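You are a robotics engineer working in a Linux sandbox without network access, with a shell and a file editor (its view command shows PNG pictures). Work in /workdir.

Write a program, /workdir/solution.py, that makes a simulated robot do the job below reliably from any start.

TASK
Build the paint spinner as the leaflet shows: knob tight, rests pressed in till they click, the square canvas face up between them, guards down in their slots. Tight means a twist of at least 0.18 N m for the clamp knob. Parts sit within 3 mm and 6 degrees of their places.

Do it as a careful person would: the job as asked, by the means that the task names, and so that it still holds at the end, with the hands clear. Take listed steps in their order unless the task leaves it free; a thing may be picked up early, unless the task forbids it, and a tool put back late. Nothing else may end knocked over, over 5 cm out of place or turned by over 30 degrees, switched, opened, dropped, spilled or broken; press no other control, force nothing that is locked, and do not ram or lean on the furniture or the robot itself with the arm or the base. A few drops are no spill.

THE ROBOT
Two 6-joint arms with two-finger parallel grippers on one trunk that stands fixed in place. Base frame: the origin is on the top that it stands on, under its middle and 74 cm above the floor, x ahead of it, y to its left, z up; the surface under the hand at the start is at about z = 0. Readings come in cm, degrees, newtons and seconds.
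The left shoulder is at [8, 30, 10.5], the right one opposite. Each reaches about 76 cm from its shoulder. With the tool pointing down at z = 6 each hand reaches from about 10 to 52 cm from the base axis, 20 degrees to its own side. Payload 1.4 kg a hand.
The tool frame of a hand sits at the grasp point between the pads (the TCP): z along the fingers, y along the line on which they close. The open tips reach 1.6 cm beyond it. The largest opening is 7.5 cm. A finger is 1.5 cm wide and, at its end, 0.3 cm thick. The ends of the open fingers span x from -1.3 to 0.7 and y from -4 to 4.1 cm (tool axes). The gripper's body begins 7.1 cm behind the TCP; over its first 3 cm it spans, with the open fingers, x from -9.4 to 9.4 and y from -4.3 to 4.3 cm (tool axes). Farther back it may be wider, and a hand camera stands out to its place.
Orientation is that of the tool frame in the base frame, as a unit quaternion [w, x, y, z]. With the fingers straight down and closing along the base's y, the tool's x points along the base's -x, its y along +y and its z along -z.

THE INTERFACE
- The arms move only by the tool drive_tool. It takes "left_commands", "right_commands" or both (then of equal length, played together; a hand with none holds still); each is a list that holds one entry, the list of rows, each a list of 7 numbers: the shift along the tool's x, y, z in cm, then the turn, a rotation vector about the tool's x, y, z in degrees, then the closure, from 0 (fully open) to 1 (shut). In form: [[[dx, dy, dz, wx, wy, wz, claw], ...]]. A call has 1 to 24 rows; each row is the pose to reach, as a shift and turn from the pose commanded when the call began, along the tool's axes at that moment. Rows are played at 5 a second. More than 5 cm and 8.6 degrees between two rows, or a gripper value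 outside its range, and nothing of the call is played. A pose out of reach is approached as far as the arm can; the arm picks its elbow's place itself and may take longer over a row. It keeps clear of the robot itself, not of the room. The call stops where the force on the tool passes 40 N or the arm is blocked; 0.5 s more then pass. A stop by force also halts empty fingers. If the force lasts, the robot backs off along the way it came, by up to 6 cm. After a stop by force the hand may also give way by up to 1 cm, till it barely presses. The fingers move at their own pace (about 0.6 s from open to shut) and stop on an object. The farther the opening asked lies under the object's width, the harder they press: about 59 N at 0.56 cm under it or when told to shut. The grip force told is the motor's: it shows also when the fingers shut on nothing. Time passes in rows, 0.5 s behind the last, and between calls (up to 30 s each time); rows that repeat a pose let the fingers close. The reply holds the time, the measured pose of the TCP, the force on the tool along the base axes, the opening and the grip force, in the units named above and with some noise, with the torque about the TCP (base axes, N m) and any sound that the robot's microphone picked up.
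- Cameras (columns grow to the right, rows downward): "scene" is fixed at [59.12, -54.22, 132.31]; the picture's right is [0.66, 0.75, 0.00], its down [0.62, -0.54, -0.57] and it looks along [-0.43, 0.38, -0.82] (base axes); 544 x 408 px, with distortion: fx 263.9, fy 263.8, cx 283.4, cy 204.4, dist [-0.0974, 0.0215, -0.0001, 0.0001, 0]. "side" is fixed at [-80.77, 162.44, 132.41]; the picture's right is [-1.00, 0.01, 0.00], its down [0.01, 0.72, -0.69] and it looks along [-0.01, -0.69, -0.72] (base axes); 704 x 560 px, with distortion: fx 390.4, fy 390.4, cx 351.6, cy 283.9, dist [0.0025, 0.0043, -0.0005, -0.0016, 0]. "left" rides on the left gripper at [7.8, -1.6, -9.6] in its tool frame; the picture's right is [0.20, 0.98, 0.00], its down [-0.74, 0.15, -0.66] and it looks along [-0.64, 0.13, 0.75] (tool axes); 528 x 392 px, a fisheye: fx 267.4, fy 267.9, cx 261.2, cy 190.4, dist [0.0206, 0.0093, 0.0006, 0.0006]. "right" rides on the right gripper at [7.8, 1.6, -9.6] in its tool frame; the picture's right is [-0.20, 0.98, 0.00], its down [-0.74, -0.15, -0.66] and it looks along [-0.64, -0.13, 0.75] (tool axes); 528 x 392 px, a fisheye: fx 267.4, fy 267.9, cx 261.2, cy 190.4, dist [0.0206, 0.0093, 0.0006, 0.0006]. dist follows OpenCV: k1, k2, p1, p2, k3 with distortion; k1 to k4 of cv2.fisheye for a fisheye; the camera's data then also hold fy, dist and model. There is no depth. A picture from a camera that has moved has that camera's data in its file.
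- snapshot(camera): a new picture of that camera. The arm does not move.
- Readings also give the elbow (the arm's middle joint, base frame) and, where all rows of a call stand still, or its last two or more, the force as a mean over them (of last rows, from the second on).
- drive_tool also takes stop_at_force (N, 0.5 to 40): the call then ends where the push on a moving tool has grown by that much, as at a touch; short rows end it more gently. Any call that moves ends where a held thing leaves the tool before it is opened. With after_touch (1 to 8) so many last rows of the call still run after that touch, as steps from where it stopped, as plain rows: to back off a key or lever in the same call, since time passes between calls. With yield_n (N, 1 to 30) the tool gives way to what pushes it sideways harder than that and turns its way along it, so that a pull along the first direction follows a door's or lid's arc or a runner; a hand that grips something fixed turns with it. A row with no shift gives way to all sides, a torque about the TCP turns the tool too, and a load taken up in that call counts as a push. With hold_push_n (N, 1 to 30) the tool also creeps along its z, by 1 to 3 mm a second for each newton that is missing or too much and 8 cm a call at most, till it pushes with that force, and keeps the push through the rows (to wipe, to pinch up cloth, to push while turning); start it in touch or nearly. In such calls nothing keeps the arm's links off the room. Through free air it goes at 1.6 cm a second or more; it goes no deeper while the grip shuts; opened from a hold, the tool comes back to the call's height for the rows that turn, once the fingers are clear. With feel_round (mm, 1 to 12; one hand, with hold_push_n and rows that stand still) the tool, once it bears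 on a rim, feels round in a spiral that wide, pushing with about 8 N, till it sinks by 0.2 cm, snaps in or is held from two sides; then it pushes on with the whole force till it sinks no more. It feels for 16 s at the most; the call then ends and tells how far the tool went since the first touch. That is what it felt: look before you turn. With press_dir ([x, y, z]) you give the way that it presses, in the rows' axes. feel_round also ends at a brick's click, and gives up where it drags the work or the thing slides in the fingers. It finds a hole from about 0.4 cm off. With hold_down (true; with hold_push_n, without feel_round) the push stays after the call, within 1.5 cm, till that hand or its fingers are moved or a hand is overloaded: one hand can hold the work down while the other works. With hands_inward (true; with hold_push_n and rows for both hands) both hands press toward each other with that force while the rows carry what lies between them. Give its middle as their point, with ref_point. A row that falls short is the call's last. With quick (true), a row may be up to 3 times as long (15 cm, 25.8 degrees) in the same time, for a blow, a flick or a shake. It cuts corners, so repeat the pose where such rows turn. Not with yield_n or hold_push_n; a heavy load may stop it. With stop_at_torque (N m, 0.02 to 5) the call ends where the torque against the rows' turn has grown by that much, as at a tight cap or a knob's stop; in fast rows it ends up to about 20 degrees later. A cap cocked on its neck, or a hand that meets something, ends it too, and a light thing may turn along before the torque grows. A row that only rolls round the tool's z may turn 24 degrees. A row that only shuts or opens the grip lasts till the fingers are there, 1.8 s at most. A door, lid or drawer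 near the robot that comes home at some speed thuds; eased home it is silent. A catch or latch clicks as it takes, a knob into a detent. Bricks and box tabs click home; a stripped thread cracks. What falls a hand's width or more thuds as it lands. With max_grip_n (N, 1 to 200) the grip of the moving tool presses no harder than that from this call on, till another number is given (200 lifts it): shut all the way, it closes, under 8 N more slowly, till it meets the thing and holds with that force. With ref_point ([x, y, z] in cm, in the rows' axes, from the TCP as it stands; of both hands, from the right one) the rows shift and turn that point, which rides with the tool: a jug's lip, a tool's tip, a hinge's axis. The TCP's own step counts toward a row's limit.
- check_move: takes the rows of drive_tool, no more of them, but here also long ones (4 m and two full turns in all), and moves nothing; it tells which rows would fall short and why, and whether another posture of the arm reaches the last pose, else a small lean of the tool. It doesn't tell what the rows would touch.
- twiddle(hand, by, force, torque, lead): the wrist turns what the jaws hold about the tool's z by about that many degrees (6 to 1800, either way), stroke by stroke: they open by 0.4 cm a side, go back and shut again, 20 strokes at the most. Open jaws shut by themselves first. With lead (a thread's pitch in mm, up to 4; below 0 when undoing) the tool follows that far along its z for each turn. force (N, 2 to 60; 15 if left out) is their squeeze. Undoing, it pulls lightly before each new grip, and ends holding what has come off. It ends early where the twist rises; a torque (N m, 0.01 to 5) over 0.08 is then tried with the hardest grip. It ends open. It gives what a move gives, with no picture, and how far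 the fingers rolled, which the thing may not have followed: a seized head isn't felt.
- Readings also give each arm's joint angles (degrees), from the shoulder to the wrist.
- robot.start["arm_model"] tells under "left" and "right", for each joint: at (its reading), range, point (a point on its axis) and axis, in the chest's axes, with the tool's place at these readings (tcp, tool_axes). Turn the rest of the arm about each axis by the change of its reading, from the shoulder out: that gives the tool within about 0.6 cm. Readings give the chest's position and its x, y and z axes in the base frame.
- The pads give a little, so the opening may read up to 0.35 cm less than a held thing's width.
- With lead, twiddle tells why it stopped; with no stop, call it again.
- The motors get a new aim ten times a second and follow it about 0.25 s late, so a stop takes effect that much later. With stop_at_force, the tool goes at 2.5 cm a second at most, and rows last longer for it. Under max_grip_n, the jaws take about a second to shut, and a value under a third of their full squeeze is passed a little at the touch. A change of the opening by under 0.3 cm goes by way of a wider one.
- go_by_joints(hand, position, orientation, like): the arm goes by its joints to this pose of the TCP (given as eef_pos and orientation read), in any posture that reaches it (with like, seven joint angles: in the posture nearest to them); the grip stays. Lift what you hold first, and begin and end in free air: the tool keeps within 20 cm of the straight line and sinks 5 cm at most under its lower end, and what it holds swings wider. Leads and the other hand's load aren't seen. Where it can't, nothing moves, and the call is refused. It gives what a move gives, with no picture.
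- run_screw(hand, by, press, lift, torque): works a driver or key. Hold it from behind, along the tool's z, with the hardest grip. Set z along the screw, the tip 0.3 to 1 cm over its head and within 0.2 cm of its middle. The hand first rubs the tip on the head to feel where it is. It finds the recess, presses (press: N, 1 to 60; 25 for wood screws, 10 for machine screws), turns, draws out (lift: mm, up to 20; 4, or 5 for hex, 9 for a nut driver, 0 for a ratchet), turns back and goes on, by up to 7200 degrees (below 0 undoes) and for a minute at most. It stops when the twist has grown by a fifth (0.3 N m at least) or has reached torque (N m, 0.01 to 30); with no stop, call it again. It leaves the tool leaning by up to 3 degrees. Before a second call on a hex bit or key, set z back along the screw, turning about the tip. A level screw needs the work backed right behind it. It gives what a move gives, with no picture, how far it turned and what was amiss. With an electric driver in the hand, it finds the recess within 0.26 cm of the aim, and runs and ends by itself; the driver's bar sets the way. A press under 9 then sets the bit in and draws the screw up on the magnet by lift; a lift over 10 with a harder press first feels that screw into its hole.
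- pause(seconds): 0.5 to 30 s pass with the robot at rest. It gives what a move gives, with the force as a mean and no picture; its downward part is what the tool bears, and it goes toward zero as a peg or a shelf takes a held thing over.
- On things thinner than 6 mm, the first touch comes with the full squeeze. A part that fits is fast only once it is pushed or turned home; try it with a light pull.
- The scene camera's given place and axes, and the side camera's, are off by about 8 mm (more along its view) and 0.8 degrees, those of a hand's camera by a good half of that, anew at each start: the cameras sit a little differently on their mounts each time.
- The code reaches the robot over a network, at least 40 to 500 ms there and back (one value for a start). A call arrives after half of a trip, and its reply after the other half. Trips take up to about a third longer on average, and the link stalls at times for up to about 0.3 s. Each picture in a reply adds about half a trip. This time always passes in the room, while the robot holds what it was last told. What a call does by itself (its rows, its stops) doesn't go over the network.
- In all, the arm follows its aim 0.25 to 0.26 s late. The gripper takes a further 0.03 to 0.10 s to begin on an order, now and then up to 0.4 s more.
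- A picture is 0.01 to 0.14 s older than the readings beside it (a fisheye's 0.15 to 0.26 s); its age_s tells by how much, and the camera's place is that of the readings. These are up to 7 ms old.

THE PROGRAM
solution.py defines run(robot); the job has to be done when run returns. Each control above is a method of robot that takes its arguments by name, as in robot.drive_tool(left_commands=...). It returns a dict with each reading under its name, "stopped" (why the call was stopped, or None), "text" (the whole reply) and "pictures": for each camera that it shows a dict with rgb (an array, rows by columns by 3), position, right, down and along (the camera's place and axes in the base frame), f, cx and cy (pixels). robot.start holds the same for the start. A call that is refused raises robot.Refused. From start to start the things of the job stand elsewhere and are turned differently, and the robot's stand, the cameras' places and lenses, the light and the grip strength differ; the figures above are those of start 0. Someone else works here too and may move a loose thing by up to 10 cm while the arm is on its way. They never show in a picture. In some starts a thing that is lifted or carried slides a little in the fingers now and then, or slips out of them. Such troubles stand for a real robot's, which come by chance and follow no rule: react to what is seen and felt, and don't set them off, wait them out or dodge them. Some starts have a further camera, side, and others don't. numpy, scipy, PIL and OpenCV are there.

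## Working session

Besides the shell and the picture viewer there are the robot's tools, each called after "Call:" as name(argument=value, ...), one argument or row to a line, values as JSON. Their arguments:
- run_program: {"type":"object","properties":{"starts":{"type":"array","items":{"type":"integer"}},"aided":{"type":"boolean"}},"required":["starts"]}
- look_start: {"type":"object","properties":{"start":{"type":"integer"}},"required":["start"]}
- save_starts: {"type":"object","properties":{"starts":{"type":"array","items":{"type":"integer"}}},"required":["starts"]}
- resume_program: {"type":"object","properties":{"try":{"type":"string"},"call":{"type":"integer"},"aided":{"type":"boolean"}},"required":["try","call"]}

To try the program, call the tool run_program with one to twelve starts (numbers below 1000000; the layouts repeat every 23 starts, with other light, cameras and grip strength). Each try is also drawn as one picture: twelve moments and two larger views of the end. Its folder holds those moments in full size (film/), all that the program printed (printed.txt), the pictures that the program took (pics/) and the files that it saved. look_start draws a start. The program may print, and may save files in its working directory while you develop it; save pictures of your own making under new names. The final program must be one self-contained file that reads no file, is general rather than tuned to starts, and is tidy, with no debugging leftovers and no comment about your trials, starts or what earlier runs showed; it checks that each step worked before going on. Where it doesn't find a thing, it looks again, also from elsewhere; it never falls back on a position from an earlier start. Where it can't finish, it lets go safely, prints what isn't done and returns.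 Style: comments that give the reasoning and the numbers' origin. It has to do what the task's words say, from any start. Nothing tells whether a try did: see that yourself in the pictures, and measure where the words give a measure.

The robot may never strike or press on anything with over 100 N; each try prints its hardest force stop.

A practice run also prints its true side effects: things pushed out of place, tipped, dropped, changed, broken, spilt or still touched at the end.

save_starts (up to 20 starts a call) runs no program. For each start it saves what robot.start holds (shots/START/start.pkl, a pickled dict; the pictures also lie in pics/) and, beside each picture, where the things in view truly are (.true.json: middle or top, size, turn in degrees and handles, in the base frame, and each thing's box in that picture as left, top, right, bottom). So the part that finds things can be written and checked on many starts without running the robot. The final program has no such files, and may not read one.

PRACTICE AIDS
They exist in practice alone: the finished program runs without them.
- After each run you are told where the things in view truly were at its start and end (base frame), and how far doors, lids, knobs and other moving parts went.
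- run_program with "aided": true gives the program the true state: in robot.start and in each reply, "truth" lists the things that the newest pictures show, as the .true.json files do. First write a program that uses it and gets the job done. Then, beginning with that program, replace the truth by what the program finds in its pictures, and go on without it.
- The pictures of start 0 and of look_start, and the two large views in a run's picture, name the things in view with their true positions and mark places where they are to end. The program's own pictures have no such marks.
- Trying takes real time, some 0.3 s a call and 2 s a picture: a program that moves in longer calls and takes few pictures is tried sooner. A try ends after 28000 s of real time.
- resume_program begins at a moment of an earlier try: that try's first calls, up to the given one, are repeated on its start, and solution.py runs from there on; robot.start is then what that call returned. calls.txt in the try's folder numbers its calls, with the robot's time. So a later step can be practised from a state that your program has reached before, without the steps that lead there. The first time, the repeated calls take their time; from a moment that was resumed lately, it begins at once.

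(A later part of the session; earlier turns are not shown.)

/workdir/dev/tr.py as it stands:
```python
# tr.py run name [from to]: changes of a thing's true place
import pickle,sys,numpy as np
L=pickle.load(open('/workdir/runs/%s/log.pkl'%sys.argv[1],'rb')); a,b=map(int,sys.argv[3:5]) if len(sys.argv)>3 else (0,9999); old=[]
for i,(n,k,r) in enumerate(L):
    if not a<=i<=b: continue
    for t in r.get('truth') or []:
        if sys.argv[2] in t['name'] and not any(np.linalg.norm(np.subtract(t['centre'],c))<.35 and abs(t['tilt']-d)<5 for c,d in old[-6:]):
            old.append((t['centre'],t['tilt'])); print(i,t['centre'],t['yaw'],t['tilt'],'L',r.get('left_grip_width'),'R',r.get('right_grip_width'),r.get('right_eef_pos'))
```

```bash
cd /workdir && cat dev/src/50_bench.py
```

```text
# ------------------------------------------------------------ looking round

# How far (degrees) a hand's camera may tilt from its readings.
UNCALIBRATED = np.arange(-9, 10, 3)


class Thing:
    """One part, and how well its pictures fitted."""
    numbers = itertools.count(100)

    def __init__(self, kind, pose, score):
        self.kind, self.pose, self.score = kind, pose, score
        self.name = f"{kind.name} {next(self.numbers)}"
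        self.is_sure = self.is_built_in = False
        self.bad_grasps, self.times_moved = [], 0

    @property
    def middle(self):
        return place(self.pose, self.kind.middle)


class Bench:
    """What is known of the bench, its walls and the things on it, and how to learn more."""

    def __init__(self, robot):
        self.robot = robot
        # Until the bench has been looked over, all that is lower than the guards counts as
        # taken, and the walls as standing just beyond where the hands start.
        self.solids = {
            "bench": Solid.spanning([-200, -200, -50], [200, 200, 0]),
            "unseen": Solid.spanning([14, -200, 0], [200, 200, 14.5]),
            "foot of mast": MAST[0], "mast": MAST[1],
            "leaflets": Solid.spanning([53, -200, 0], [200, 200, 200])}
        self.left, self.right = self.arms = [Arm(robot, hand, self.solids) for hand in SIDE]
        self.left.other, self.right.other = self.right, self.left
        self.set_wall(self.right.tool()[1, 3] - 9)
        self.views, self.base, self.fingers = [], None, {}
        self.things, self.mistaken = [], []
        self.sightings = {arm: [] for arm in self.arms}
        self.rng = np.random.default_rng(1)

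    def set_wall(self, y):
        self.wall_y = y
        self.solids["side wall"] = Solid.spanning([-200, -300, 0], [200, y, 200])
        # An idle arm is folded up over its own shoulder and turned aside, as far as the wall allows.
        for arm, swing in zip(self.arms, (25, -np.clip(1.8 * (self.right.foot[1] - y - 14), 0, 45))):
            arm.parked = np.array([swing, -25, 90, 80, 0, 0.0])

    def look(self, arm):
        self.views.append(arm.look())
        return self.views[-1]

    def raise_hands(self):
        """Straight up first, since a hand may start between two guards. The wrist's stop
        allows that height only with the tool leaning outward."""
        for arm in self.arms:
            tool = arm.tool()
            toward = heading(tool[:3, 3] - arm.foot)
            arm.straight(shift([*tool[:2, 3], 21]) @ hand_down(heading(-tool[:3, 0]), 24, toward), 1.5)
            arm.park(0)

    def measure_hand(self, arm):
        for lean in (0, -25, 25):
            if lean:
                arm.travel(arm.parked + [0, 0, 0, -15, 0, lean])
            self.fingers[arm] = measure_fingers(self.look(arm))
            if self.fingers[arm]:
                arm.errors[MOUNT_ERROR] = self.fingers[arm][0]
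                return
        raise Trouble(f"the {arm.hand} camera does not show its fingers")

    def viewpoints(self, arm):
        """Random postures that are well clear of everything and look down, with their cameras."""
        q = self.rng.uniform([-100, -35, 25, 35, -50, -114], [100, 55, 125, 86, 50, 114], (5000, 6))
        cameras = arm.tool(q) @ arm.mount()
        good = place(cameras, [0, -0.4, 0.9])[:, 2] - cameras[:, 2, 3] < -0.65
        q, cameras = q[good], cameras[good]
        good = (arm.clearance(q, 0.5) > 2.5) & (arm.tool(q)[:, 2, 3] > 11)
        return q[good], cameras[good]

    @staticmethod
    def sharpness(view, cameras, points):
        """Pixels to the cm on level ground, in the foreshortened direction; 0 where not shown."""
        sight = cameras[..., None, :3, 3] - points
        return view.shows(points, cameras) * view.focal[0] * sight[..., 2] / norm(sight) ** 2

    def look_over(self, arm, points, wanted):
        """Takes the picture that best covers `points`, each weighed by `wanted`."""
        q, cameras = self.viewpoints(arm)
        sharp = self.sharpness(self.narrow_view[arm], cameras, points)
        gain = np.clip((sharp - 4) / 3, 0, 1) @ wanted / (1 + np.abs(q - arm.q).max(1) / 300)
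        arm.travel(q[gain.argmax()], 0.5, 2)
        return self.look(arm)

    def find_base(self, arm):
        points = grid([32, 38, 44], np.arange(-34, 10, 4), [TRAY_Z])
        wanted = np.ones(len(points))
        for _ in range(8):
            view = self.look_over(arm, points, wanted)
            guess = guess_base(view, UNCALIBRATED)
            sighting = guess is not None and sight_base(view, guess, (3, 5), 9)
            if sighting:
                self.sightings[arm].append(sighting)
                return flattened(view.pose @ sighting.seen)
            wanted[view.shows(points)] *= 0.4
        raise Trouble("the spinner base is not to be seen")

    def calibrate_arm(self, arm):
        """Looks at the base from seven postures, as unlike each other as can be."""
        is_known, sightings = self.base is not None, self.sightings[arm]
        if not is_known:
            self.base = self.find_base(arm)
        taken, sighting = [arm.q], True
        for _ in range(14):
            q, cameras = self.camera_postures(arm, self.base[:3, 3], 28, 52, width=0.6, count=40000)
            good = (self.sharpness(self.narrow_view[arm], cameras, place(self.base, MARK_POINTS)) - 3).clip(0, 3).sum(1)
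            q = q[good >= min(0.85 * good.max(), *np.sort(good)[-25 if sighting else -6:])]
            unlike = norm((q[:, None] - taken) * [2, 1, 1, 1.5, 1.5, 0.7]).min(1)
            taken.append(q[(unlike - 0.15 * np.abs(q - arm.q).max(1)).argmax()])
            arm.travel(taken[-1], 0.5, 3)
            view = self.look(arm)
            guess = self.base if len(sightings) >= 3 else guess_base(view, UNCALIBRATED)
            sighting = guess is not None and sight_base(view, guess, (3, 5), 8)
            if sighting:
                sightings.append(sighting)
                self.base = calibrate(arm, self.fingers[arm], sightings, self.base, is_known)
            if len(sightings) == 7:
                break
        if len(sightings) < 4:
            raise Trouble(f"the {arm.hand} camera does not make out the base")
        for view in self.views:
            view.update_pose()
        arm.colour_cast = measure_colour_cast([s.view for s in sightings], self.base)

    def get_ready(self):
        self.raise_hands()
        self.narrow_view = {}
        for arm in (self.right, self.left):
            self.measure_hand(arm)
            self.narrow_view[arm] = View(self.robot.start["pictures"][arm.hand], arm, arm.q)
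            self.narrow_view[arm].clear = self.narrow_view[arm].clear_of_hand(0.5)

    # The room

    def find_wall(self):
        """The side wall is no nearer than the bench's wood has been seen to go."""
        ys = np.arange(self.wall_y + 8, -130, -1.0)
        wood = plan_of(self.views, "wood", np.arange(0, 55.0), ys, 0)[0]
        is_bench = ndimage.maximum_filter1d((wood > 0.6).sum(0) >= 10, 3, origin=-1)
        self.set_wall(min(self.wall_y, ys[is_bench.argmin()] + 1.5))

    def find_leaflets(self):
        """Leaflets lean back by about 30 degrees wherever the far side of the bench shows no wood.
        Their feet are in one line, where the wood gives way to paper, 18 cm before the wall."""
        xs, ys = np.arange(44, 66, 0.5), np.arange(self.wall_y, 90, 1.0)
        wood, seen = plan_of(self.views, "wood", xs, ys, 0, self.screens())
        paper = plan_of(self.views, "white", xs, ys, 0, self.screens())[0]
        is_bare = ~ndimage.binary_opening((wood[xs > 58] > 0.5).mean(0) < 0.4, np.ones(10))
        evidence = ((wood - paper) * seen)[:, ~is_bare].sum(1)
        foot = min(xs[np.cumsum(evidence + 1).argmax()], 58)
        del self.solids["leaflets"]
        self.solids["back wall"] = Solid.spanning([foot + 17, -200, 0], [200, 200, 200])
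        for number, (run,) in enumerate(ndimage.find_objects(ndimage.label(~is_bare)[0])):
            self.solids[f"leaflet {number}"] = Solid.spanning(
                [0, ys[run][0] - 2, -1], [25, ys[run][-1] + 2, 32], shift([foot - 0.5, 0, 0]) @ turn(1, 25))

    def add_base(self):
        solids = self.solids
        solids["tray"] = Solid.spanning([-BASE_HALF, -BASE_HALF, 0], [BASE_HALF, BASE_HALF, TRAY_Z], self.base)
        solids["seat"] = Solid(self.base @ shift(UP), [1.5, 1.5, SEAT_Z - 1.15], True)
        solids["pin"] = Solid(self.base @ shift(PIN_TOP / 2 * UP), [0.5, 0.5, PIN_TOP / 2], True)
        for side in range(4):
            frame = self.base @ turn(2, 90 * side)
            solids[f"rim {side}"] = Solid.spanning([11, -BASE_HALF, 0], [BASE_HALF, BASE_HALF, 2.7], frame)
            solids[f"post {side}"] = Solid.spanning([POST_INNER, POST_INNER, 0], [BASE_HALF, BASE_HALF, POST_TOP], frame)

    def move_base(self, base):
        """The base has been shifted, and with it all that is built onto it."""
        note('BASE MOVED', untwist(inverse(self.base) @ base))
        base = flattened(base)
        for thing in [thing for thing in self.things if thing.is_built_in]:
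            self.put(thing, base @ inverse(self.base) @ thing.pose)
        self.base = base
        self.add_base()

    def screens(self, but="nothing"):
        """The solids that are large enough to hide a part from a camera."""
        cross = [thing.name for thing in self.built(BLACK_ARM, ORANGE_ARM) if " arm" not in but]
        names = ("guard", "canvas", "stand", "post", "rim", "hub", "mast", *cross)
        return [solid for name, solid in self.solids.items() if name.startswith(names) and not name.startswith(but)]

    def cover(self, arm, count, near=None):
        """Takes pictures of the bench, or of the part of it `near` some places, till all of it has been seen twice."""
        for _ in range(count):
            points = grid(np.arange(4 if near is None else -2, 60, 3), np.arange(self.wall_y - 5, 42, 3), [0.5])
            times = np.zeros(len(points))
            for view in self.views:
                is_hidden = np.any([solid.hides(view.eye, points) for solid in self.screens()], 0)
                times += ramp(self.sharpness(view, view.pose, points), 4, 7) * np.where(is_hidden, 0.25, 1)
            wanted = np.clip(2 - times, 0, 2) ** 2 * (norm(points - arm.foot) < norm(points - arm.other.foot) + 8)
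            if near is not None:
                wanted *= cdist(points[:, :2], near[:, :2]).min(1) < 13
            if wanted.sum() < (40 if near is None else 8):
                break
            arm.other.park()
            self.look_over(arm, points, wanted)
            self.find_wall()

    def survey(self):
        self.get_ready()
        for arm in (self.right, self.left):
            arm.other.park()
            self.calibrate_arm(arm)
            self.add_base()
            self.find_wall()
            self.cover(arm, 10 if arm is self.right else 7)
        self.take_stock()

    def take_stock(self):
        self.recognise_all()
        self.find_leaflets()
        # What else lies about, such as another kit's parts, is flat and is only to be flown over.
        del self.solids["unseen"]
        self.solids["clutter"] = Solid.spanning([-200, -200, -50], [200, 200, 2.2])

    def recognise_all(self):
        for kind in KINDS:
            self.recognise(kind)
            for guard in [guard for guard in self.loose(GUARD) if not guard.is_sure][:1]:
                self.inspect(guard)
        self.add_supports()

    def add_supports(self):
        """The guards' stand and the canvas's block are mostly hidden, but go with what they carry."""
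        guards = self.loose(GUARD)
        if len(guards) == GUARD.count or guards and "stand" not in self.solids:
            middle = np.mean([guard.middle for guard in guards], 0)
            self.solids["stand"] = Solid(upright([*middle[:2], 2], heading(guards[0].pose[:3, 0])), [6.3, 7.7, 2])
        for canvas in self.loose(CANVAS):
            self.solids["pedestal"] = Solid(shift([*canvas.middle[:2], 1.6]), [3.1, 3.1, 1.6], True)

    # The parts

    def loose(self, kind):
        return [thing for thing in self.things if thing.kind is kind and not thing.is_built_in]

    def built(self, *kinds):
        return [thing for kind in kinds for thing in self.things if thing.kind is kind and thing.is_built_in]

    def put(self, thing, pose):
        """Notes where a thing is; with None, that it is no longer there."""
        for name in [name for name in self.solids if name.startswith(thing.name)]:
            del self.solids[name]
        self.things = [other for other in self.things if other is not thing]
        if pose is not None:
            kind, thing.pose = thing.kind, pose
            self.things.append(thing)
            # A guard has round corners and play along its slot, so a finger may brush past its end.
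            half = kind.size / 2 - [0.6 * (kind is GUARD and thing.is_built_in), 0, 0]
            self.solids[thing.name] = Solid(pose @ shift(kind.middle), half, kind.is_round)
            for radius, low, high in kind.pins:
                self.solids[f"{thing.name} {low}"] = Solid(
                    pose @ shift((low + high) / 2 * UP), [radius, radius, (high - low) / 2], True)

    def ground_under(self, point):
        """The height of what a small part over this point would stand on."""
        supports = [solid for name, solid in self.solids.items() if name.startswith(("board", "tray")) or " arm" in name]
        return max([0] + [round(2 * solid.half[2], 1) for solid in supports
                          if solid.distance(np.r_[point[:2], 0.6]) < 0])

    def best_fit(self, kind, pose, views, reaches):
        """Fits a part standing upright. A round one that fits badly so is tried leaning and lying too."""
        screens, fits = self.screens(kind.name), []
        levels = kind.levels if len(kind.levels) == 1 else {0, self.ground_under(pose[:3, 3]) or 1.2}
        for level, start in itertools.product(sorted(levels), along(pose, 1.2, 3) if kind.turns == 2 else [pose]):
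            start = shift((level - pose[2, 3]) * UP) @ start
            fitted, score = fit_part(kind, start, views, [1, 1, 0.02, 0.05, 0.05, 5], reaches, screens)
            hovers = kind.is_round and abs(level - self.ground_under(fitted[:3, 3])) > 0.5
            fits.append((fitted, score - 0.15 * hovers - 0.05 * (level == 1.2 and not kind.is_round)))
        pose, score = max(fits, key=lambda fit: fit[1])
        if kind.is_round and 0.08 < score < 0.8:
            # Outside the tray, a part that is over something may lean on it.
            level = self.ground_under(pose[:3, 3])
            ground = np.r_[pose[:2, 3], level if level == TRAY_Z else 0.3 * pose[2, 3]]
            ways = grid([42, 90, 125, 180], range(0, 360, 45))[:12 if kind.reversible else 25]
            for start in kind.resting(ground, ways[:, 1], ways[:, 0]):
                fit = fit_part(close_up(kind), start, views, [0.7, 0.7, 0.7, 20, 20, 1], reaches, screens)
                if fit[1] > score + 0.06 and place(fit[0], kind.middle)[2] > kind.middle[2] - 0.2:
                    fits.append(fit)
        pose, score = max(fits, key=lambda fit: fit[1])
        return kind.turned_over(pose) if kind.reversible and tilt(pose) > 90 else pose, score

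    def views_of(self, kind, pose):
        """The pictures at hand that would show a part at this pose, best first."""
        face = place(pose, kind.pieces[0].mean(0) * UP)
        views = [view for view in self.views if view.shows(face)
                 and not any(solid.hides(view.eye, face) for solid in self.screens(kind.name))]
        return sorted(views, key=lambda view: norm(view.eye - face) / (0.2 + view.shows(place(pose, kind.pieces[0])).mean()))

    def solids_like(self, kind):
        return [self.solids[thing.name] for thing in self.things if thing.kind.tint == kind.tint]

    def recognise(self, kind, least=0.35):
        """Picks the parts of a kind that are still missing out of the pictures at hand, if they score at `least` so much."""
        missing = kind.count - sum(thing.kind is kind for thing in self.things)
        if not missing:
            return
        taken = self.solids_like(kind) + [Solid(shift(point), [1.2, 1.2, 1], True) for other, point in self.mistaken if other is kind]
        found = []
        for pose in likely_places(kind, self.views, (-9, self.wall_y - 2), (66, 46), missing + (9 if kind is SPACER else 3),
                                  self.screens(kind.name), taken):
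            found.append(Thing(kind, *self.best_fit(kind, pose, self.views_of(kind, pose)[:5], (5, 3, 2))))
            if sum(thing.score > 0.8 for thing in found) >= missing:
                break
        for thing in sorted(found, key=lambda thing: -thing.score):
            is_new = all(norm(thing.middle - other.middle) > 1.5 for other in self.things if other.kind is kind)
            if missing and is_new and thing.score > least:
                thing.is_sure = thing.score > 0.78 and tilt(thing.pose) < 5 and kind is not GUARD
                self.put(thing, thing.pose)
                missing -= 1
        note(kind.name, *['%.2f%s' % (t.score, '*' * (t in self.things)) for t in found])

    def camera_postures(self, arm, point, near, far, other_q=None, width=0.45, count=9000):
        """Random free postures, with their cameras, that have `point` above the fingers in the picture
        or, with a larger `width`, beside them."""
        draw = self.rng.uniform
        tools = hand_down(draw(-180, 180, count), draw(0, 75, count), draw(-180, 180, count))
        cameras = tools @ arm.mount()
        across = draw(-width, width, count)
        in_picture = unit(np.c_[across, draw(-0.45, -0.3 + ramp(abs(across), 0.45, 1.3)), np.ones(count)])
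        rays = (cameras[:, :3, :3] @ in_picture[..., None])[..., 0]
        tools[:, :3, 3] = point - rays * draw(near, far, (count, 1)) - cameras[:, :3, 3]
        q = arm.joints_for(tools)
        q = q[room_in_joints(q) > 3][:900]
        if len(q):
            q = q[arm.clearance(q, 0.5, other_q=other_q) > 2.5]
        return q, arm.tool(q) @ arm.mount()

    def would_show(self, arm, cameras, points, screens):
        """For each of a hand's camera poses, which of the points it would show."""
        is_hidden = np.any([screen.hides(cameras[:, None, :3, 3], points) for screen in screens], 0)
        return self.narrow_view[arm].shows(points, cameras) & ~is_hidden

    def look_closely(self, thing, count):
        """Close pictures of a thing from unlike sides. From straight above, the ceiling light would glare on it."""
        kind, views = thing.kind, []
        arm = min(self.arms, key=lambda arm: norm(thing.middle - arm.foot) + 15 * SIDE[arm.hand])
        q, cameras = self.camera_postures(arm, thing.middle, 12.5 + 0.75 * kind.size[0], 28 + 0.6 * kind.size[0], arm.other.parked)
        sights = cameras[:, :3, 3] - thing.middle
        shown = self.would_show(arm, cameras, place(thing.pose, kind.balls()[:, :3]), self.screens(kind.name))
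        cost = norm(sights) / 5 + np.abs(unit(sights)[:, 2] - 0.75) * 6 - 10 * shown.mean(1)
        for _ in range(count if len(q) else 0):
            best = (cost + np.abs(q - arm.q).max(1) / 150).argmin()
            cost += 3 * (unit(sights) @ unit(sights[best])).clip(0) ** 2
            with contextlib.suppress(OutOfReach):
                arm.travel(q[best], 0.5, 3)
                views.append(self.look(arm))
        return views

    def inspect(self, thing, is_last_resort=False):
        """Three close pictures settle what a thing is and how it lies."""
        kind, views = thing.kind, self.look_closely(thing, 3)
        if kind is GUARD:
            return self.measure_guards(thing, views)
        self.put(thing, None)
        middle, reach, reaches = thing.middle[:2], 4 + kind.size[0] / 2, (12, 8, 5, 3, 2)
        fits = [self.best_fit(kind, upright([*middle, 0], heading(thing.pose[:3, 0])), views, reaches)]
        if fits[0][1] < 0.7:
            fits += [self.best_fit(kind, start, views, reaches) for start in likely_places(
                kind, views, middle - reach, middle + reach, 1, self.screens(kind.name), self.solids_like(kind))]
        pose, thing.score = max(fits, key=lambda fit: fit[1])
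        # Yellow parts have look-alikes: each other, and brass nuts of other kits. A bearing shows no red from its side.
        thing.is_sure = thing.score > {"yellow": 0.56, "red": 0.33 if is_last_resort else 0.5}.get(kind.tint, 0.42)
        self.put(thing, pose if thing.is_sure else None)
        if not thing.is_sure:
            self.mistaken.append((kind, thing.middle))
        note('inspect', thing.name, thing.score, place(pose, kind.middle), tilt(pose))

    def measure_guards(self, first, views):
        """Close pictures of one guard show its neighbours too. Their upright ends tell where they are lengthwise."""
        self.recognise(GUARD)
        for guard in [guard for guard in self.loose(GUARD) if norm(guard.middle - first.middle) < 14]:
            pose, score = best_of(GUARD_FACE, along(guard.pose, 0.9, 4), views, [1, 0.3, 0.05, 1.5, 0.5, 2], self.screens(guard.name))
            note('measure', guard.name, score, untwist(inverse(guard.pose) @ pose))
            guard.is_sure = score > 0.3 or guard is first and guard.score > 0.75
            self.put(guard, pose if score > 0.3 else guard.pose)
        if not first.is_sure:
            self.put(first, None)

    def look_again(self, near=None):
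        """Takes stock anew, of the whole bench or `near` some places. Older pictures no longer count."""
        self.views, self.mistaken = [], []
        for arm in (self.right, self.left):
            self.cover(arm, 10 if near is None else 4, near)
        # Parts that lean are hard to make out from afar, so they are not given up for that.
        for thing in [thing for thing in self.things if not thing.is_built_in and tilt(thing.pose) < 8]:
            views, screens = self.views_of(thing.kind, thing.pose)[:4], self.screens(thing.kind.name)
            if len(views) > 1 and norm(views[1].eye - thing.middle) < 40:
                if fit_part(thing.kind, thing.pose, views, [0.2, 0.2, 0.05, 0.1, 0.1, 1], (3, 2), screens)[1] < 0.4:
                    self.put(thing, None)
        self.recognise_all()

    def find(self, kind):
        """A loose part of this kind whose place is sure. One that is missing is looked for in the
        pictures at hand, then twice more all over the bench."""
        for search in range(7):
            for thing in sorted(self.loose(kind), key=lambda thing: (not thing.is_sure, -thing.score)):
                if not thing.is_sure:
                    self.inspect(thing, search > 2)
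                if thing.is_sure:
                    return thing
            if search in (2, 4):
                self.look_again()
            else:
                self.recognise(kind, 0.15)
        raise Trouble(f"no {kind.name} is to be seen")
```

```bash
cd /workdir/dev && cat ed.py | head -40; cat g.sh n.sh; grep -n "== guard\|TROUBLE\|done \|BASE MOVED" ../runs/028_start123/notes.txt | cut -c1-220
```

```text
import glob
def edit(n,*pairs):
    p=glob.glob('/workdir/dev/src/%s*.py'%n)[0] if isinstance(n,int) else n; s=open(p).read()
    for a,b in zip(pairs[::2],pairs[1::2]):
        if isinstance(a,tuple):
            assert s.count(a[0])==1,(s.count(a[0]),a[0]); i=s.index(a[0]); j=s.index(a[1],i+1) if a[1] else len(s); s=s[:i]+b+s[j:]
        else:
            assert s.count(a)==1,(s.count(a),a); s=s.replace(a,b)
    open(p,'w').write(s)
# g.sh run a b : compact guard notes
awk -v a=$2 -v b=$3 '{n=substr($1,2)+0; if (n>=a && n<=b) print}' /workdir/runs/$1/notes.txt | grep -v anchor | uniq | sed -E 's/ +/ /g; s/^\[([0-9]+) [0-9]+s\]/\1/; s/ \| gua (-?[0-9.]+,-?[0-9.]+) z1\.[0-4] y-?[0-9]+ t[0-9]+//g; s/ M-?[0-9.]+ w[0-9.]+//' | sed -E '/ lag /s/\|.*//' | cut -c1-150
# n.sh run            -> overview ; n.sh run from to [grep -v pattern] -> details
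f=/workdir/runs/$1/notes.txt
if [ -z "$2" ]; then grep -E "TROUBLE|CHECKPOINT|BASE MOVED|real " $f | sed -E 's/CHECKPOINT (done )?//; s/TROUBLE //; s/[A-Za-z]*\(.(.*).\)/!\1/; s/^\[([0-9]+) [0-9]+s\]/\1/; s/ \{.*//' | cut -c1-60 | tr '\n' ';'; echo
else awk -v a=$2 -v b=$3 '{n=substr($1,2)+0; if (n>=a && n<=b) print}' $f | grep -vE "${4:-anchor}" | sed -E 's/ +/ /g; s/^\[([0-9]+) [0-9]+s\]/\1/; s/stopped in row [0-9]+ //; s/; the commanded.*//' | cut -c1-190; fi
38:[125 303s] CHECKPOINT done lower bearing
58:[157 357s] CHECKPOINT done spacer
62:[169 385s] TROUBLE Lost('the bearing is no longer where it was') 
82:[208 449s] CHECKPOINT done upper bearing
101:[234 489s] CHECKPOINT done hub
125:[272 566s] CHECKPOINT done black arm
153:[302 631s] CHECKPOINT done orange arm
206:[386 832s] CHECKPOINT done knob
237:[417 893s] CHECKPOINT done rest 1
275:[461 988s] CHECKPOINT done rest 2
311:[506 1080s] CHECKPOINT done rest 3
347:[552 1171s] CHECKPOINT done rest 4
367:[589 1242s] CHECKPOINT done canvas
369:[589 1242s] == guard 102 left 0.56 [ 0.5   0.   -0.87] [-2.03  0.   12.06] 2.6 (-11.80 0.00 1.30 t0.0 y-90.0)
482:[711 1502s] TROUBLE Trouble('the guard does not go into its slots') 
495:[752 1603s] == guard 141 left 0.61 [ 0.5   0.   -0.87] [-2.03  0.   12.06] 2.6 (-11.80 0.00 1.30 t0.0 y-90.0)
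620:    b.install(plan, fin); checkpoint('done ' + name, b)
```

```bash
cd /workdir && cat dev/src/20_arm.py
```

```text
# ------------------------------------------------------------------ an arm

# What is wrong with an arm's readings, as one vector: six joint offsets, a shift of each
# link (the first moves the whole arm) and the shift and turn of the camera on its mount.
# The spreads follow the task's figures: 2 to 6 degrees at the hand, 4 mm at the camera.
OFFSETS, LINK_ERRORS, MOUNT_ERROR = slice(0, 6), slice(6, 24), slice(24, 30)
ERROR_SPREAD = np.r_[0.4, 0.4, 0.6, 3, 2.5, 3, 0.9, 0.9, 0.25, [0.12] * 15, 0.45, 0.3, 0.45, [0.3] * 3]
# How far each joint trails its command by friction, in the direction that it last went.
FRICTION = np.array([0.1, 0.18, 0.15, 0.42, 0.45, 0.45])
# How far each joint gives way, in degrees to the N m, from its readings while the hand pushes.
GIVE = np.array([0.25, 0.26, 0.25, 2.1, 2.1, 2.1])
FULL_OPEN = 7.5
NO_LOAD = np.zeros((0, 4))
# The scene camera's mast stands on a round foot between the shoulders and leans back.
MAST = [Solid(shift(5 * UP), [5.5, 5.5, 5], True),
        Solid.spanning([-3.5, -3.5, 0], [3.5, 3.5, 90], shift(5 * UP) @ turn(1, -18))]


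def camera_mount(hand):
    """The hand camera in the tool frame, as the task gives it (right, down, along)."""
    s = SIDE[hand]
    pose = shift([7.82, -1.62 * s, -9.6])
    axes = [[0.2029 * s, -0.7388, -0.6427], [0.9792, 0.153 * s, 0.1332 * s], [0, -0.6564, 0.7544]]
    pose[:3, :3] = Rotation.from_matrix(axes).as_matrix()
    return pose


class Arm:
    """Moves one arm by true poses: its readings are corrected by `errors`."""

    def __init__(self, robot, hand, solids):
        self.robot, self.hand, self.solids = robot, hand, solids
        self.other, self.parked, self.coarse, self.caution = None, None, [None], 0.0
        self.errors = np.zeros(len(ERROR_SPREAD))
        self.colour_cast = np.zeros(2)
        self.foot = LINKS[0] * [1, 0, 0] + [0, SHOULDER_Y * SIDE[hand], 0]
        self.load = NO_LOAD
        self.is_busy = self.heard_click = False
        self.opening = FULL_OPEN
        self.take_readings(robot.start)
        self.read_mount = inverse(chain(hand, self.q)[-1]) @ pose_of_picture(robot.start["pictures"][hand])
        self.forget_command()

    # Readings and model

    def take_readings(self, reply):
        self.reply = reply
        a, s = reply[self.hand + "_joint angles"], -SIDE[self.hand]
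        rough = np.array([s * a[0], a[1], a[3], a[4], s * (a[5] - 90), s * a[6]])
        # The angles come rounded to 0.1 degree; the finer position makes up for that.
        tip = np.array(reply[self.hand + "_eef_pos"])
        self.q = solve(lambda q: np.r_[(q - rough) / 0.03, (chain(self.hand, q)[-1][:3, 3] - tip) / 0.01],
                       rough, 1)[0]
        self.width = reply[self.hand + "_grip_width"]
        self.force = np.array(reply.get(self.hand + "_mean force", reply[self.hand + "_wrist_force"]))
        self.torque = np.array(reply[self.hand + "_wrist_torque"])
        self.heard_click |= "snap" in reply["text"] or "click" in reply["text"]

    def frames(self, q, errors=None):
        e = self.errors if errors is None else errors
        return chain(self.hand, q + e[OFFSETS] + sag(q), e[LINK_ERRORS].reshape(6, 3))

    def tool(self, q=None):
        return self.frames(self.q if q is None else q)[-1]

    def mount(self, errors=None):
        return camera_mount(self.hand) @ twist((self.errors if errors is None else errors)[MOUNT_ERROR])

    def joints_for(self, pose):
        """The readings at which the tool truly has this pose."""
        back = shift(-self.errors[LINK_ERRORS][:3])
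        wanted = joints_of(self.hand, back @ pose)
        q = wanted - self.errors[OFFSETS] - sag(wanted)
        return q + wanted - joints_of(self.hand, back @ self.tool(q))

    @property
    def down(self):
        """Straight down, in the axes of the next call's rows."""
        return (-chain(self.hand, self.command)[-1][2, :3]).tolist()

    def jacobian(self, q, point=(0, 0, 0)):
        """How a point of the tool moves, in cm for a degree of each joint."""
        here = place(self.tool(q), np.array(point))
        return (place(self.tool(q + 0.01 * np.eye(6)), np.array(point)) - here).T / 0.01

    # Keeping clear

    def balls(self, q, opening=None, load=None, as_read=False):
        """Centres and radii of balls that cover upper arm and forearm (12), the fifth joint's motor,
        which stands out 10 cm in front of the wrist (2), then hand and load."""
        f = chain(self.hand, q) if as_read else self.frames(q)
        held = np.vstack([hand_balls(self.hand, max(self.width, self.opening) if opening is None else opening),
                          self.load if load is None else load])
        upper = np.outer(np.linspace(0.2, 1, 5), LINKS[2])
        fore = np.c_[np.linspace(0, 24.5, 7), np.zeros(7), np.full(7, 6.0)]
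        motor = np.array([[4, 0, -3.5], [7.3, 0, -7.4]])
        centres = np.concatenate([place(f[1], upper), place(f[2], fore), place(f[3], motor), place(f[6], held[:, :3])], -2)
        return centres, np.r_[4, 3.6, 3.6, 4.2, 5.5, 5.2, 4.6, 3.6, 3.4, 3.4, 3.8, 4.6, 4, 4.4, held[:, 3]]

    def trunk(self, q):
        """Foot, shoulder, its motor and upper arm as boxes, fitted to where the robot keeps clear of itself."""
        f = chain(self.hand, q)
        return [Solid(shift(self.foot), [1.65, 9.1, 4.3]), Solid(f[0] @ shift([-1.5, 0, -2.5]), [3.9, 2.2, 6.5]),
                Solid(f[1], [2.8, 2.7, 2.8]), Solid(f[1] @ shift(13 * UP), [2.4, 1.5, 15])]

    def leeway(self, q, opening, other_q):
        """How far the hand is from where the robot, going by its readings, refuses to come nearer to
        itself. Against the robot's own shapes the large balls are 1 cm too large."""
        centres, radii = self.balls(q, opening, NO_LOAD, as_read=True)
        centres, radii = centres[..., 11:, :], (radii - (radii > 1.4))[11:]
        middle = centres.reshape(-1, 3).mean(0)
        extent = norm(centres - middle).max() + 10
        kept_off = [(solid, margin) for solids, margin in ((self.other.trunk(other_q), 2.7), (MAST, 1.8))
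                    for solid in solids if solid.distance(middle) < extent] + [(solid, 2.2) for solid in self.trunk(q)]
        return np.min([(solid.distance(centres) - radii).min(-1) - margin for solid, margin in kept_off], 0) - self.caution

    def clearance(self, q, opening=None, load=None, ignore=(), other_q=None):
        """The least distance to the room, the parts and the robot, with the other arm at `other_q` or where it is."""
        is_in_reach, q = room_in_joints(q) > 0.7, np.nan_to_num(q)
        other_q = self.other.q if other_q is None else other_q
        centres, radii = self.balls(q, opening, load)
        gaps = self.leeway(q, opening, other_q)
        middle = centres[..., 12:, :].reshape(-1, 3).mean(0)
        extent = (norm(centres - middle) + radii)[centres[..., 2] - radii < 20].max(initial=0)
        for name, solid in self.solids.items():
            is_near = solid.half.max() > 15 or solid.distance(middle) < extent + 5
            if is_near and not name.startswith(tuple(ignore)):
                gaps = np.minimum(gaps, (solid.distance(centres) - radii).min(-1))
        if "other arm" not in ignore:
            gaps = np.minimum(gaps, self.other.gap_to(centres, radii, other_q))
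        # With the wrist over the shoulder's axis, the robot may swing the whole arm round.
        wrist = place(turn(2, -q[..., 0]), chain(self.hand, q)[5][..., None, :3, 3] - self.foot)
        return np.where(is_in_reach & (wrist[..., 0, 0] > 10), gaps, -99)

    def gap_to(self, centres, radii, q=None):
        """The distance from this arm, taken as fewer and larger balls, to the other arm's balls."""
        q = self.q if q is None else q
        if self.coarse[0] is not q:
            own, sizes = self.balls(q)
            kept = []
            for i in np.argsort(-sizes):
                if np.all(norm(own[i] - own[kept]) + sizes[i] > np.maximum(sizes[kept], 1.0) + 0.5):
                    kept.append(i)
            self.coarse = q, own[kept], np.maximum(sizes[kept], 1.0) + 0.5
        _, own, sizes = self.coarse
        gaps = cdist(centres.reshape(-1, 3), own) - sizes
        return (gaps.min(1).reshape(centres.shape[:-1]) - radii).min(-1)

    def hides(self, eye, points):
        """Whether this arm is in the way between the other hand's camera and each point."""
        centres, radii = self.balls(self.q, self.width, NO_LOAD)
        offsets = centres - eye
        ahead, away = unit(points - eye) @ np.swapaxes(offsets, -1, -2), norm(offsets)[..., None, :]
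        along = np.clip(ahead, 0, norm(points - eye)[..., None] - 0.3)
        return (away ** 2 - 2 * along * ahead + along ** 2 < (radii + 0.3) ** 2).any(-1) & (away.min(-1) > 3)

    def find_way(self, goal, opening, margin, attempts=70):
        """Corners of a free way in joint space, from two trees grown toward each other, or None.
        Close to either end the way may be as near to things as that end is."""
        ends = np.array([self.aim, goal])
        end_tips = self.tool(ends)[:, :3, 3]
        end_gaps = np.array([self.clearance(np.clip(self.aim, Q_MIN + 1, Q_MAX - 1)) - 0.4,
                             self.clearance(goal, opening) - 0.15])

        def free(a, b):
            q = np.clip(np.linspace(a, b, int(np.abs(b - a).max() / 2.5) + 3), Q_MIN + 1, Q_MAX - 1)
            away = norm(self.tool(q)[:, None, :3, 3] - end_tips)
            gaps = self.clearance(q)
            if opening is not None:
                gaps = np.where(away[:, 0] < away[:, 1], gaps, self.clearance(q, opening))
            return np.all(gaps >= np.minimum(margin, (end_gaps + 0.2 * away).min(1)))

        rng = np.random.default_rng(attempts)
        trees = [[[ends[0]]], [[ends[1]]]]
        if free(*ends):
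            return list(ends)
        for attempt in range(attempts):
            via = ends[0] + rng.uniform(-0.1, 1.1) * (ends[1] - ends[0])
            via += rng.normal([0, -8, -4, -10, 0, 0], np.array([5, 8, 8, 12, 10, 15]) * (1 + attempt % 100 / 20))
            if attempt % 4 == 3:
                via = ends[attempt // 4 % 2] + rng.normal([0, -2, -3, -2, 0, 0], 4)
            via = np.clip(via, Q_MIN + 2, Q_MAX - 2)
            found = []
            for tree in trees:
                nearest = min(tree, key=lambda branch: norm(branch[-1] - via))
                for branch in [tree[0]] + [nearest] * (nearest is not tree[0]):
                    if free(branch[-1], via):
                        tree.append(branch + [via])
                        found.append(branch)
                        break
            if len(found) == 2:
                return found[0] + [via] + found[1][::-1]
        return None

    # Moving

    def send(self, commands, openings=None, **options):
        """Plays joint commands as rows. Returns whether a stop that `options` ask for ended them."""
        openings = np.broadcast_to(self.opening if openings is None else openings, len(commands))
        path = np.vstack([self.command, np.clip(commands, Q_MIN + 0.1, Q_MAX - 0.1)])
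        counts = np.ceil(self.rows_needed(path, 4.7, 8.2) / (3 if "quick" in options else 1) + 1e-9).astype(int)
        commands = np.vstack([np.linspace(a, b, count + 1)[1:] for a, b, count in zip(path, path[1:], counts)])
        openings = np.repeat(openings, counts)
        # Twenty rows of 8 degrees stay under the half turn that a rotation vector can hold.
        for first in range(0, len(commands), 20):
            part = commands[first:first + 20]
            stopped = self.drive(**self.rows(part, openings[first:first + 20]), **options)
            if stopped:
                if "left the tool" in stopped:
                    raise Lost(stopped)
                if not options.keys() & {"stop_at_force", "stop_at_torque", "feel_round"}:
                    raise Trouble(stopped)
                return True
            if "out of reach" in self.reply["text"]:
                self.forget_command()
                if "would meet" in self.reply["text"]:
                    self.back_off()
                    raise OutOfReach(f"the {self.hand} arm would meet the robot")
                # A command that only lies a little beyond a joint's stop does no harm.
                if np.abs(commands[-1] - self.q).max() > 6:
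                    raise OutOfReach(f"the {self.hand} arm falls short of a pose")
        if "hold_push_n" in options:
            self.forget_command(-self.force)
        return False

    def drive(self, **arguments):
        """One call of drive_tool. Returns why it was stopped, which sets the commands of both arms to their readings."""
        reply = self.robot.drive_tool(**arguments)
        for arm in (self, self.other):
            arm.take_readings(reply)
            if reply["stopped"]:
                arm.forget_command()
        return reply["stopped"]

    def back_off(self):
        """At the limit that the robot keeps to itself it refuses most moves, so the hand steps right away from it."""
        q = self.joints_for(shift(unit(grid([-1, 0, 1], [-1, 0, 1], [0.3, 1]))) @ self.tool())
        step = q[(self.leeway(np.nan_to_num(q), None, self.other.q) + 0.5 * self.clearance(q)).argmax()] - self.q
        self.drive(**self.rows(self.command + np.outer([1, 1], np.nan_to_num(step)), [self.opening] * 2))
        self.forget_command()

    def rows(self, commands, openings):
        """Joint commands as an argument for drive_tool. The last one becomes the present command."""
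        poses = inverse(chain(self.hand, self.command)[-1]) @ chain(self.hand, commands)[-1]
        claws = np.clip(1 - np.array(openings) / FULL_OPEN, 0, 1)
        self.command, self.opening = commands[-1], float(openings[-1])
        return {self.hand + "_commands": [[[*untwist(pose).tolist(), float(claw)] for pose, claw in zip(poses, claws)]]}

    def rows_needed(self, path, step, angle):
        """For each leg of a path, how many rows of `step` cm and `angle` degrees it is long."""
        poses = chain(self.hand, path)[-1]
        moves = inverse(poses[:-1]) @ poses[1:]
        angles = np.degrees(Rotation.from_matrix(moves[:, :3, :3]).magnitude())
        return np.maximum(norm(moves[:, :3, 3]) / step, angles / angle)

    def forget_command(self, push=0 * UP):
        """Where the robot has changed the command by itself, it is known only from the readings and the hand's push."""
        self.aim, self.last_way = self.q, np.zeros(6)
        self.command = self.q + self.pushing(push)

    def accept_position(self):
        """In free air only friction parts the command from the readings, so later moves can start from those."""
        self.aim, self.command = self.q, self.q + FRICTION * self.last_way

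    def pushing(self, force):
        """What to add to the joints' commands for the fingertips to push with this force."""
        return GIVE * np.degrees(force @ self.jacobian(self.aim, UP)) / 100

    def follow(self, path, rest=0, openings=None, **options):
        """Goes through joint angles, leading each joint by its friction so that it keeps up."""
        if np.isnan(path).any():
            raise OutOfReach(f"a move leaves the {self.hand} arm's reach")
        commands = []
        for q in path:
            self.last_way = np.clip(self.last_way + (q - self.aim) / 0.08, -1, 1)
            self.aim = q
            commands.append(q + FRICTION * self.last_way)
        return self.send(np.array(commands + commands[-1:] * rest), openings, **options)

    def paced(self, path, step):
        """Rows along a finely sampled path, at most `step` cm or 7 degrees each, eased at both ends."""
        rows = np.maximum(self.rows_needed(path, step, min(6.8, 4 * step)), np.abs(np.diff(path, axis=0)).max(1) / 10)
        done = np.r_[0, np.cumsum(rows + 1e-9)]
        pace = np.r_[0.35, 0.7, np.ones(max(0, int(np.ceil(done[-1] - 2)))), 0.65, 0.3]
        at = np.cumsum(pace) / pace.sum() * done[-1]
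        return np.stack([np.interp(at, done, joint) for joint in path.T], -1)

    def travel(self, goal, opening=None, rest=0, then=(), requests=2):
        """Goes to joint angles by a free way. The other arm is asked to fold up if it is near
        them or near the postures to follow, or if no roomy way works at once."""
        if np.isnan(goal).any():
            raise OutOfReach(f"a pose is out of the {self.hand} arm's reach")
        if self.other.gap_to(*self.balls(np.array([goal, *then]))).min() < 3:
            self.other.park(requests - 1)
        for margin, attempts in ((2.5, 60), (2.5, 70), (1.2, 150), (0.4, 400)):
            self.accept_position()
            way = self.find_way(goal, opening, margin, attempts)
            try:
                if way:
                    return self.pass_along(way, opening, rest)
            except OutOfReach:
                self.caution += 0.4
            self.other.park(requests - 1)
        raise OutOfReach(f"there is no free way for the {self.hand} arm")

    def pass_along(self, way, opening, rest):
        """Slower with a load, so that it keeps its seat. The fingers go to their new opening where they have most room."""
        rows = self.paced(np.vstack([np.linspace(a, b, 30) for a, b in zip(way, way[1:])]), 2.8 if len(self.load) else 4.0)
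        if opening is not None:
            room = self.clearance(rows, tuple(np.linspace(self.width, opening, 5).round(1))).clip(max=2)
            room = ndimage.minimum_filter1d(room, 4, origin=-2)
            opening = np.where(np.arange(len(rows) + rest) < room.argmax(), self.opening, opening)
        self.follow(rows, rest, opening)
        self.accept_position()

    def park(self, requests=1):
        """Folds the arm up, unless it holds something."""
        if requests >= 0 and not self.is_busy and not len(self.load) and np.abs(self.aim - self.parked).max() > 3:
            self.travel(self.parked, requests=requests)

    def straight(self, pose, step=1.0, rest=0, opening=None, **options):
        """Takes the tool to a pose along a line."""
        start = self.tool(self.aim)
        path = self.joints_for(np.array([between(start, pose, s) for s in np.linspace(0, 1, 13)]))
        if room_in_joints(path).min() < -3:
            raise OutOfReach(f"a straight move leaves the {self.hand} arm's reach")
        return self.follow(self.paced(path, step), rest, opening, **options)

    def settle(self, pose, point):
        """Brings a point of the tool over where it would be at `pose`, going by the readings.
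        The three big joints stick and jump by a millimetre, so the wrist does the last 4 mm."""
        for _ in range(3):
            miss = place(pose, point) - place(self.tool(), point)
            if norm(miss[:2]) < 0.1 and abs(miss[2]) < 0.3:
                break
            jac, step = self.jacobian(self.q, point), np.zeros(6)
            if norm(miss[:2]) > 0.4 or abs(miss[2]) > 0.3:
                step[:3] = np.linalg.solve(jac[:, :3], miss)
            else:
                use = jac[:2, 3:5]
                step[3:5] = np.linalg.solve(use.T @ use + 0.004 * np.eye(2), use.T @ miss[:2])
                step[np.abs(step) * norm(jac[:2].T) < 0.03] = 0
            self.accept_position()
            self.follow(np.linspace(self.q, self.q + step, 4)[1:], 2)
        self.accept_position()

    def ease(self):
        """Takes the push off the hand, so that it does not jump when the fingers open."""
        self.aim, self.last_way = self.q, np.zeros(6)
        self.follow([self.q], 1)

    def retreat(self, distance, rise=0.0):
        """Draws the hand back along its fingers, and upward, as far as reach and room allow."""
        shares = np.linspace(0, 1, 9)[:, None] * UP
        tools = shift(rise * shares) @ self.tool(self.aim) @ shift(-distance * shares)
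        gaps = self.clearance(self.joints_for(tools), self.opening)
        gaps -= min(gaps[0], 0.3)
        last = np.flatnonzero((gaps >= 0) & (np.minimum.accumulate(gaps) > -0.6))[-1]
        if last:
            self.straight(tools[last], 0.8, 2)
        self.accept_position()

    def grip(self, opening, force=200):
        self.send(np.array([self.command] * 2), opening, max_grip_n=force)
        return self.width

    def look(self):
        """A picture from this hand. It is 0.2 s old, about the age of the last readings, so its
        joint angles are taken as the mean of those and the ones that come with it."""
        picture = self.robot.snapshot(camera=self.hand)["pictures"][self.hand]
        q = joints_of(self.hand, pose_of_picture(picture) @ inverse(self.read_mount))
        return self.view_of(picture, (q + self.q) / 2 if np.abs(q - self.q).max() < 0.5 else q)

    def view_of(self, picture, q):
        return View(picture, self, q)
```

```bash
cd /workdir/dev && sh g.sh 028_start123 589 660; tail -25 ../runs/028_start123/notes.txt | cut -c1-200
```

```text
589 confirm canvas 104 0.67 (-0.05 0.02 9.34 t0.4 y52.5) | can 0.0,0.0 z9.3 y-38 t0
589 CHECKPOINT done canvas
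589 guards (4, 5, 6, 7) (0, 1, 2, 3) 4
589 == guard 102 left 0.56 [ 0.5 0. -0.87] [-2.03 0. 12.06] 2.6 (-11.80 0.00 1.30 t0.0 y-90.0)
592 sight guard 0.65 [-0.43 0.15 -0.18]
596 sight guard 0.65 [ 0.05 -0.22 -0.09]
597 gripped 0.35 [ 0.09 0. 0.13 -0. 0.75 0. ]
606 held guard 0.37 [-0.22 -0.14 0.01 -0.59 0.74 0.29] (-11.73 0.57 9.83 t1.3 y-88.9) | gua -11.6,0.6 z7.9 y-89 t1
610 held guard 0.29 [-2.33 -0.27 -0.19 -0.06 9.15 0.22] (-12.22 2.20 8.40 t8.8 y-89.9) | gua -11.9,0.5 z6.1 y-90 t4
615 slide 5.55 (-11.67 -0.95 7.46 t1.8 y-89.9) F1,-2,10 | gua -11.4,0.1 z4.0 y-90 t10
615 lag [0.33 0.89] F1,-2,10 
616 lag [0.08 0.63] F1,-5,6 
619 held guard 0.43 [-5.51 0.21 -0.46 -0.2 11.1 -1.2 ] (-11.61 5.31 8.61 t10.7 y-91.9) | gua -11.5,1.0 z5.1 y-91 t13
625 held guard 0.39 [-3.09 -0.13 0.63 -0.85 10.57 -1.08] (-12.09 2.97 9.57 t13.4 y-91.2) | gua -11.7,-1.7 z4.7 y-89 t18
630 slide 5.55 (-11.74 0.03 6.95 t3.4 y-90.1) F2,-3,1 | gua -12.0,-1.0 z2.6 y-87 t22
630 lag [0.16 0.05] F2,-3,1 
631 slide 4.75 (-11.76 0.08 6.01 t3.5 y-90.1) F-1,1,2 | gua -12.0,-0.9 z1.7 y-88 t22
631 lag [ 0. -0.08] F-1,1,2 
633 held guard 0.26 [-3.25 -0.05 0.07 -1.5 9.6 -1.61] (-11.79 3.32 5.89 t6.2 y-91.8) | gua -12.0,-0.9 z1.7 y-88 t22
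636 text: right hand out of reach, approached as far as the arm can: row 6 (row 6: the arm would meet the other arm; short by 0.8 cm and 9.0 degrees)
643 held guard 0.19 [-0.16 0.26 -0.02 1.43 0.95 0.72] (-10.91 3.24 11.27 t7.0 y-90.5) | gua -11.2,-1.1 z7.2 y-86 t22
649 held guard 0.25 [-4.02 0.16 0.2 1.08 7.47 1.11] (-11.57 3.91 8.93 t10.9 y-87.5) | gua -10.7,-1.2 z4.8 y-91 t20
654 slide 5.55 (-11.63 -0.40 7.45 t1.1 y-89.8) F0,11,5 | gua -10.4,-1.0 z6.7 y-100 t8
654 lag [0.45 0.76] F0,11,5 
655 lag [0.76 2.28] F3,-3,0 
659 held guard 0.29 [1.29 0.07 1.26 0.22 9.46 0.5 ] (-11.11 -3.09 12.48 t5.7 y-91.3) | gua -11.2,-1.5 z11.5 y-104 t5
    ~~~~~~~~~^^^^^^^^^^^
  File "solution.py", line 2096, in install
    (finish if hold.seat.is_final else self.set_down)(hold)
    ~~~~~~~~~~~~~~~~~~~~~~~~~~~~~~~~~~~~~~~~~~~~~~~~~^^^^^^
  File "solution.py", line 2567, in slot_in
    self.slide(hold, depth - deep)
    ~~~~~~~~~~^^^^^^^^^^^^^^^^^^^^
  File "solution.py", line 1945, in slide
    stopped = arm.straight(shift(way) @ tool, step, 2, **options)
  File "solution.py", line 560, in straight
    return self.follow(self.paced(path, step), rest, opening, **options)
           ~~~~~~~~~~~^^^^^^^^^^^^^^^^^^^^^^^^^^^^^^^^^^^^^^^^^^^^^^^^^^
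  File "solution.py", line 511, in follow
    return self.send(np.array(commands + commands[-1:] * rest), openings, **options)
           ~~~~~~~~~^^^^^^^^^^^^^^^^^^^^^^^^^^^^^^^^^^^^^^^^^^^^^^^^^^^^^^^^^^^^^^^^
  File "solution.py", line 440, in send
    stopped = self.drive(**self.rows(part, openings[first:first + 20]), **options)
  File "solution.py", line 461, in drive
    reply = self.robot.drive_tool(**arguments)
  File "solution.py", line 2627, in f
    if s.time > s.limit: s.n -= 1; raise TimeoutError('dev time limit')
                                   ^^^^^^^^^^^^^^^^^^^^^^^^^^^^^^^^^^^^
TimeoutError: dev time limit

[875 1843s] real 2646 cpu 182 {'drive_tool': 1972, 'snapshot': 291}
```

```bash
cd /workdir/dev && cat pic.py | head -30; sed -n 590,612p ../runs/028_start123/calls.txt | cut -c1-150; python3 tr.py 028_start123 guard 595 612 2>&1 | tail -30 | cut -c1-250
```

```text
# pic.py run n n n ... -> a.png
import sys,pickle,cv2,numpy as np
L=pickle.load(open('/workdir/runs/%s/log.pkl'%sys.argv[1],'rb')); ims=[]
for n in map(int,sys.argv[2:]):
    while L[n][0]!='snapshot': n-=1
    p=list(L[n][2]['pictures'].values())[0]; im=cv2.imdecode(p['rgb'],1)[...,::-1].copy(); cv2.putText(im,'%d %s'%(n,L[n][1]['camera']),(5,20),0,.6,(0,255,0),2); ims.append(im)
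c=2 if len(ims)<5 else 3
while len(ims)%c: ims.append(0*ims[0])
cv2.imwrite('/workdir/dev/a.png',np.vstack([np.hstack(ims[i:i+c]) for i in range(0,len(ims),c)]))
590 1255.8 s drive_tool
591 1258.1 s drive_tool
592 1258.2 s snapshot
593 1261.4 s drive_tool
594 1263.1 s drive_tool
595 1264.7 s drive_tool
596 1264.9 s snapshot
597 1266.6 s drive_tool
598 1269.2 s drive_tool
599 1274.2 s drive_tool
600 1276.7 s drive_tool
601 1282.4 s drive_tool
602 1286.1 s drive_tool
603 1291.0 s drive_tool
604 1295.5 s drive_tool
605 1295.6 s snapshot
606 1295.9 s snapshot
607 1298.8 s drive_tool
608 1300.6 s drive_tool
609 1300.7 s snapshot
610 1301.0 s snapshot
611 1304.1 s drive_tool
612 1305.8 s drive_tool
595 [38.9, 24.5, 7.5] 20.0 0 L 2.61 R 3.04 [36.46, -20.01, 10.28]
595 [40.3, 20.7, 7.5] 20.0 0 L 2.61 R 3.04 [36.46, -20.01, 10.28]
595 [41.7, 17.0, 7.5] 20.0 0 L 2.61 R 3.04 [36.46, -20.01, 10.28]
595 [43.1, 13.2, 7.5] 20.0 0 L 2.61 R 3.04 [36.46, -20.01, 10.28]
595 [41.0, 18.9, 2.0] -70.0 0 L 2.61 R 3.04 [36.46, -20.01, 10.28]
598 [38.0, 24.4, 10.8] 20.0 0 L 0.31 R 3.04 [36.46, -20.01, 10.28]
601 [31.0, -1.4, 37.8] -29.0 31 L 0.31 R 3.04 [24.49, -39.36, 28.11]
602 [28.6, -8.7, 14.7] -91.0 1 L 0.31 R 3.04 [24.49, -39.36, 28.12]
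602 [40.3, 20.7, 7.5] 20.0 0 L 0.31 R 3.04 [24.49, -39.36, 28.12]
602 [41.7, 17.0, 7.5] 20.0 0 L 0.31 R 3.04 [24.49, -39.36, 28.12]
602 [43.1, 13.2, 7.5] 20.0 0 L 0.31 R 3.04 [24.49, -39.36, 28.12]
602 [41.0, 18.9, 2.0] -70.0 0 L 0.31 R 3.04 [24.49, -39.36, 28.12]
607 [28.2, -8.8, 13.3] -92.0 4 L 0.31 R 0.51 [13.89, -12.1, 21.85]
611 [28.4, -9.0, 13.0] -92.0 6 L 0.31 R 0.51 [13.89, -12.1, 21.84]
```

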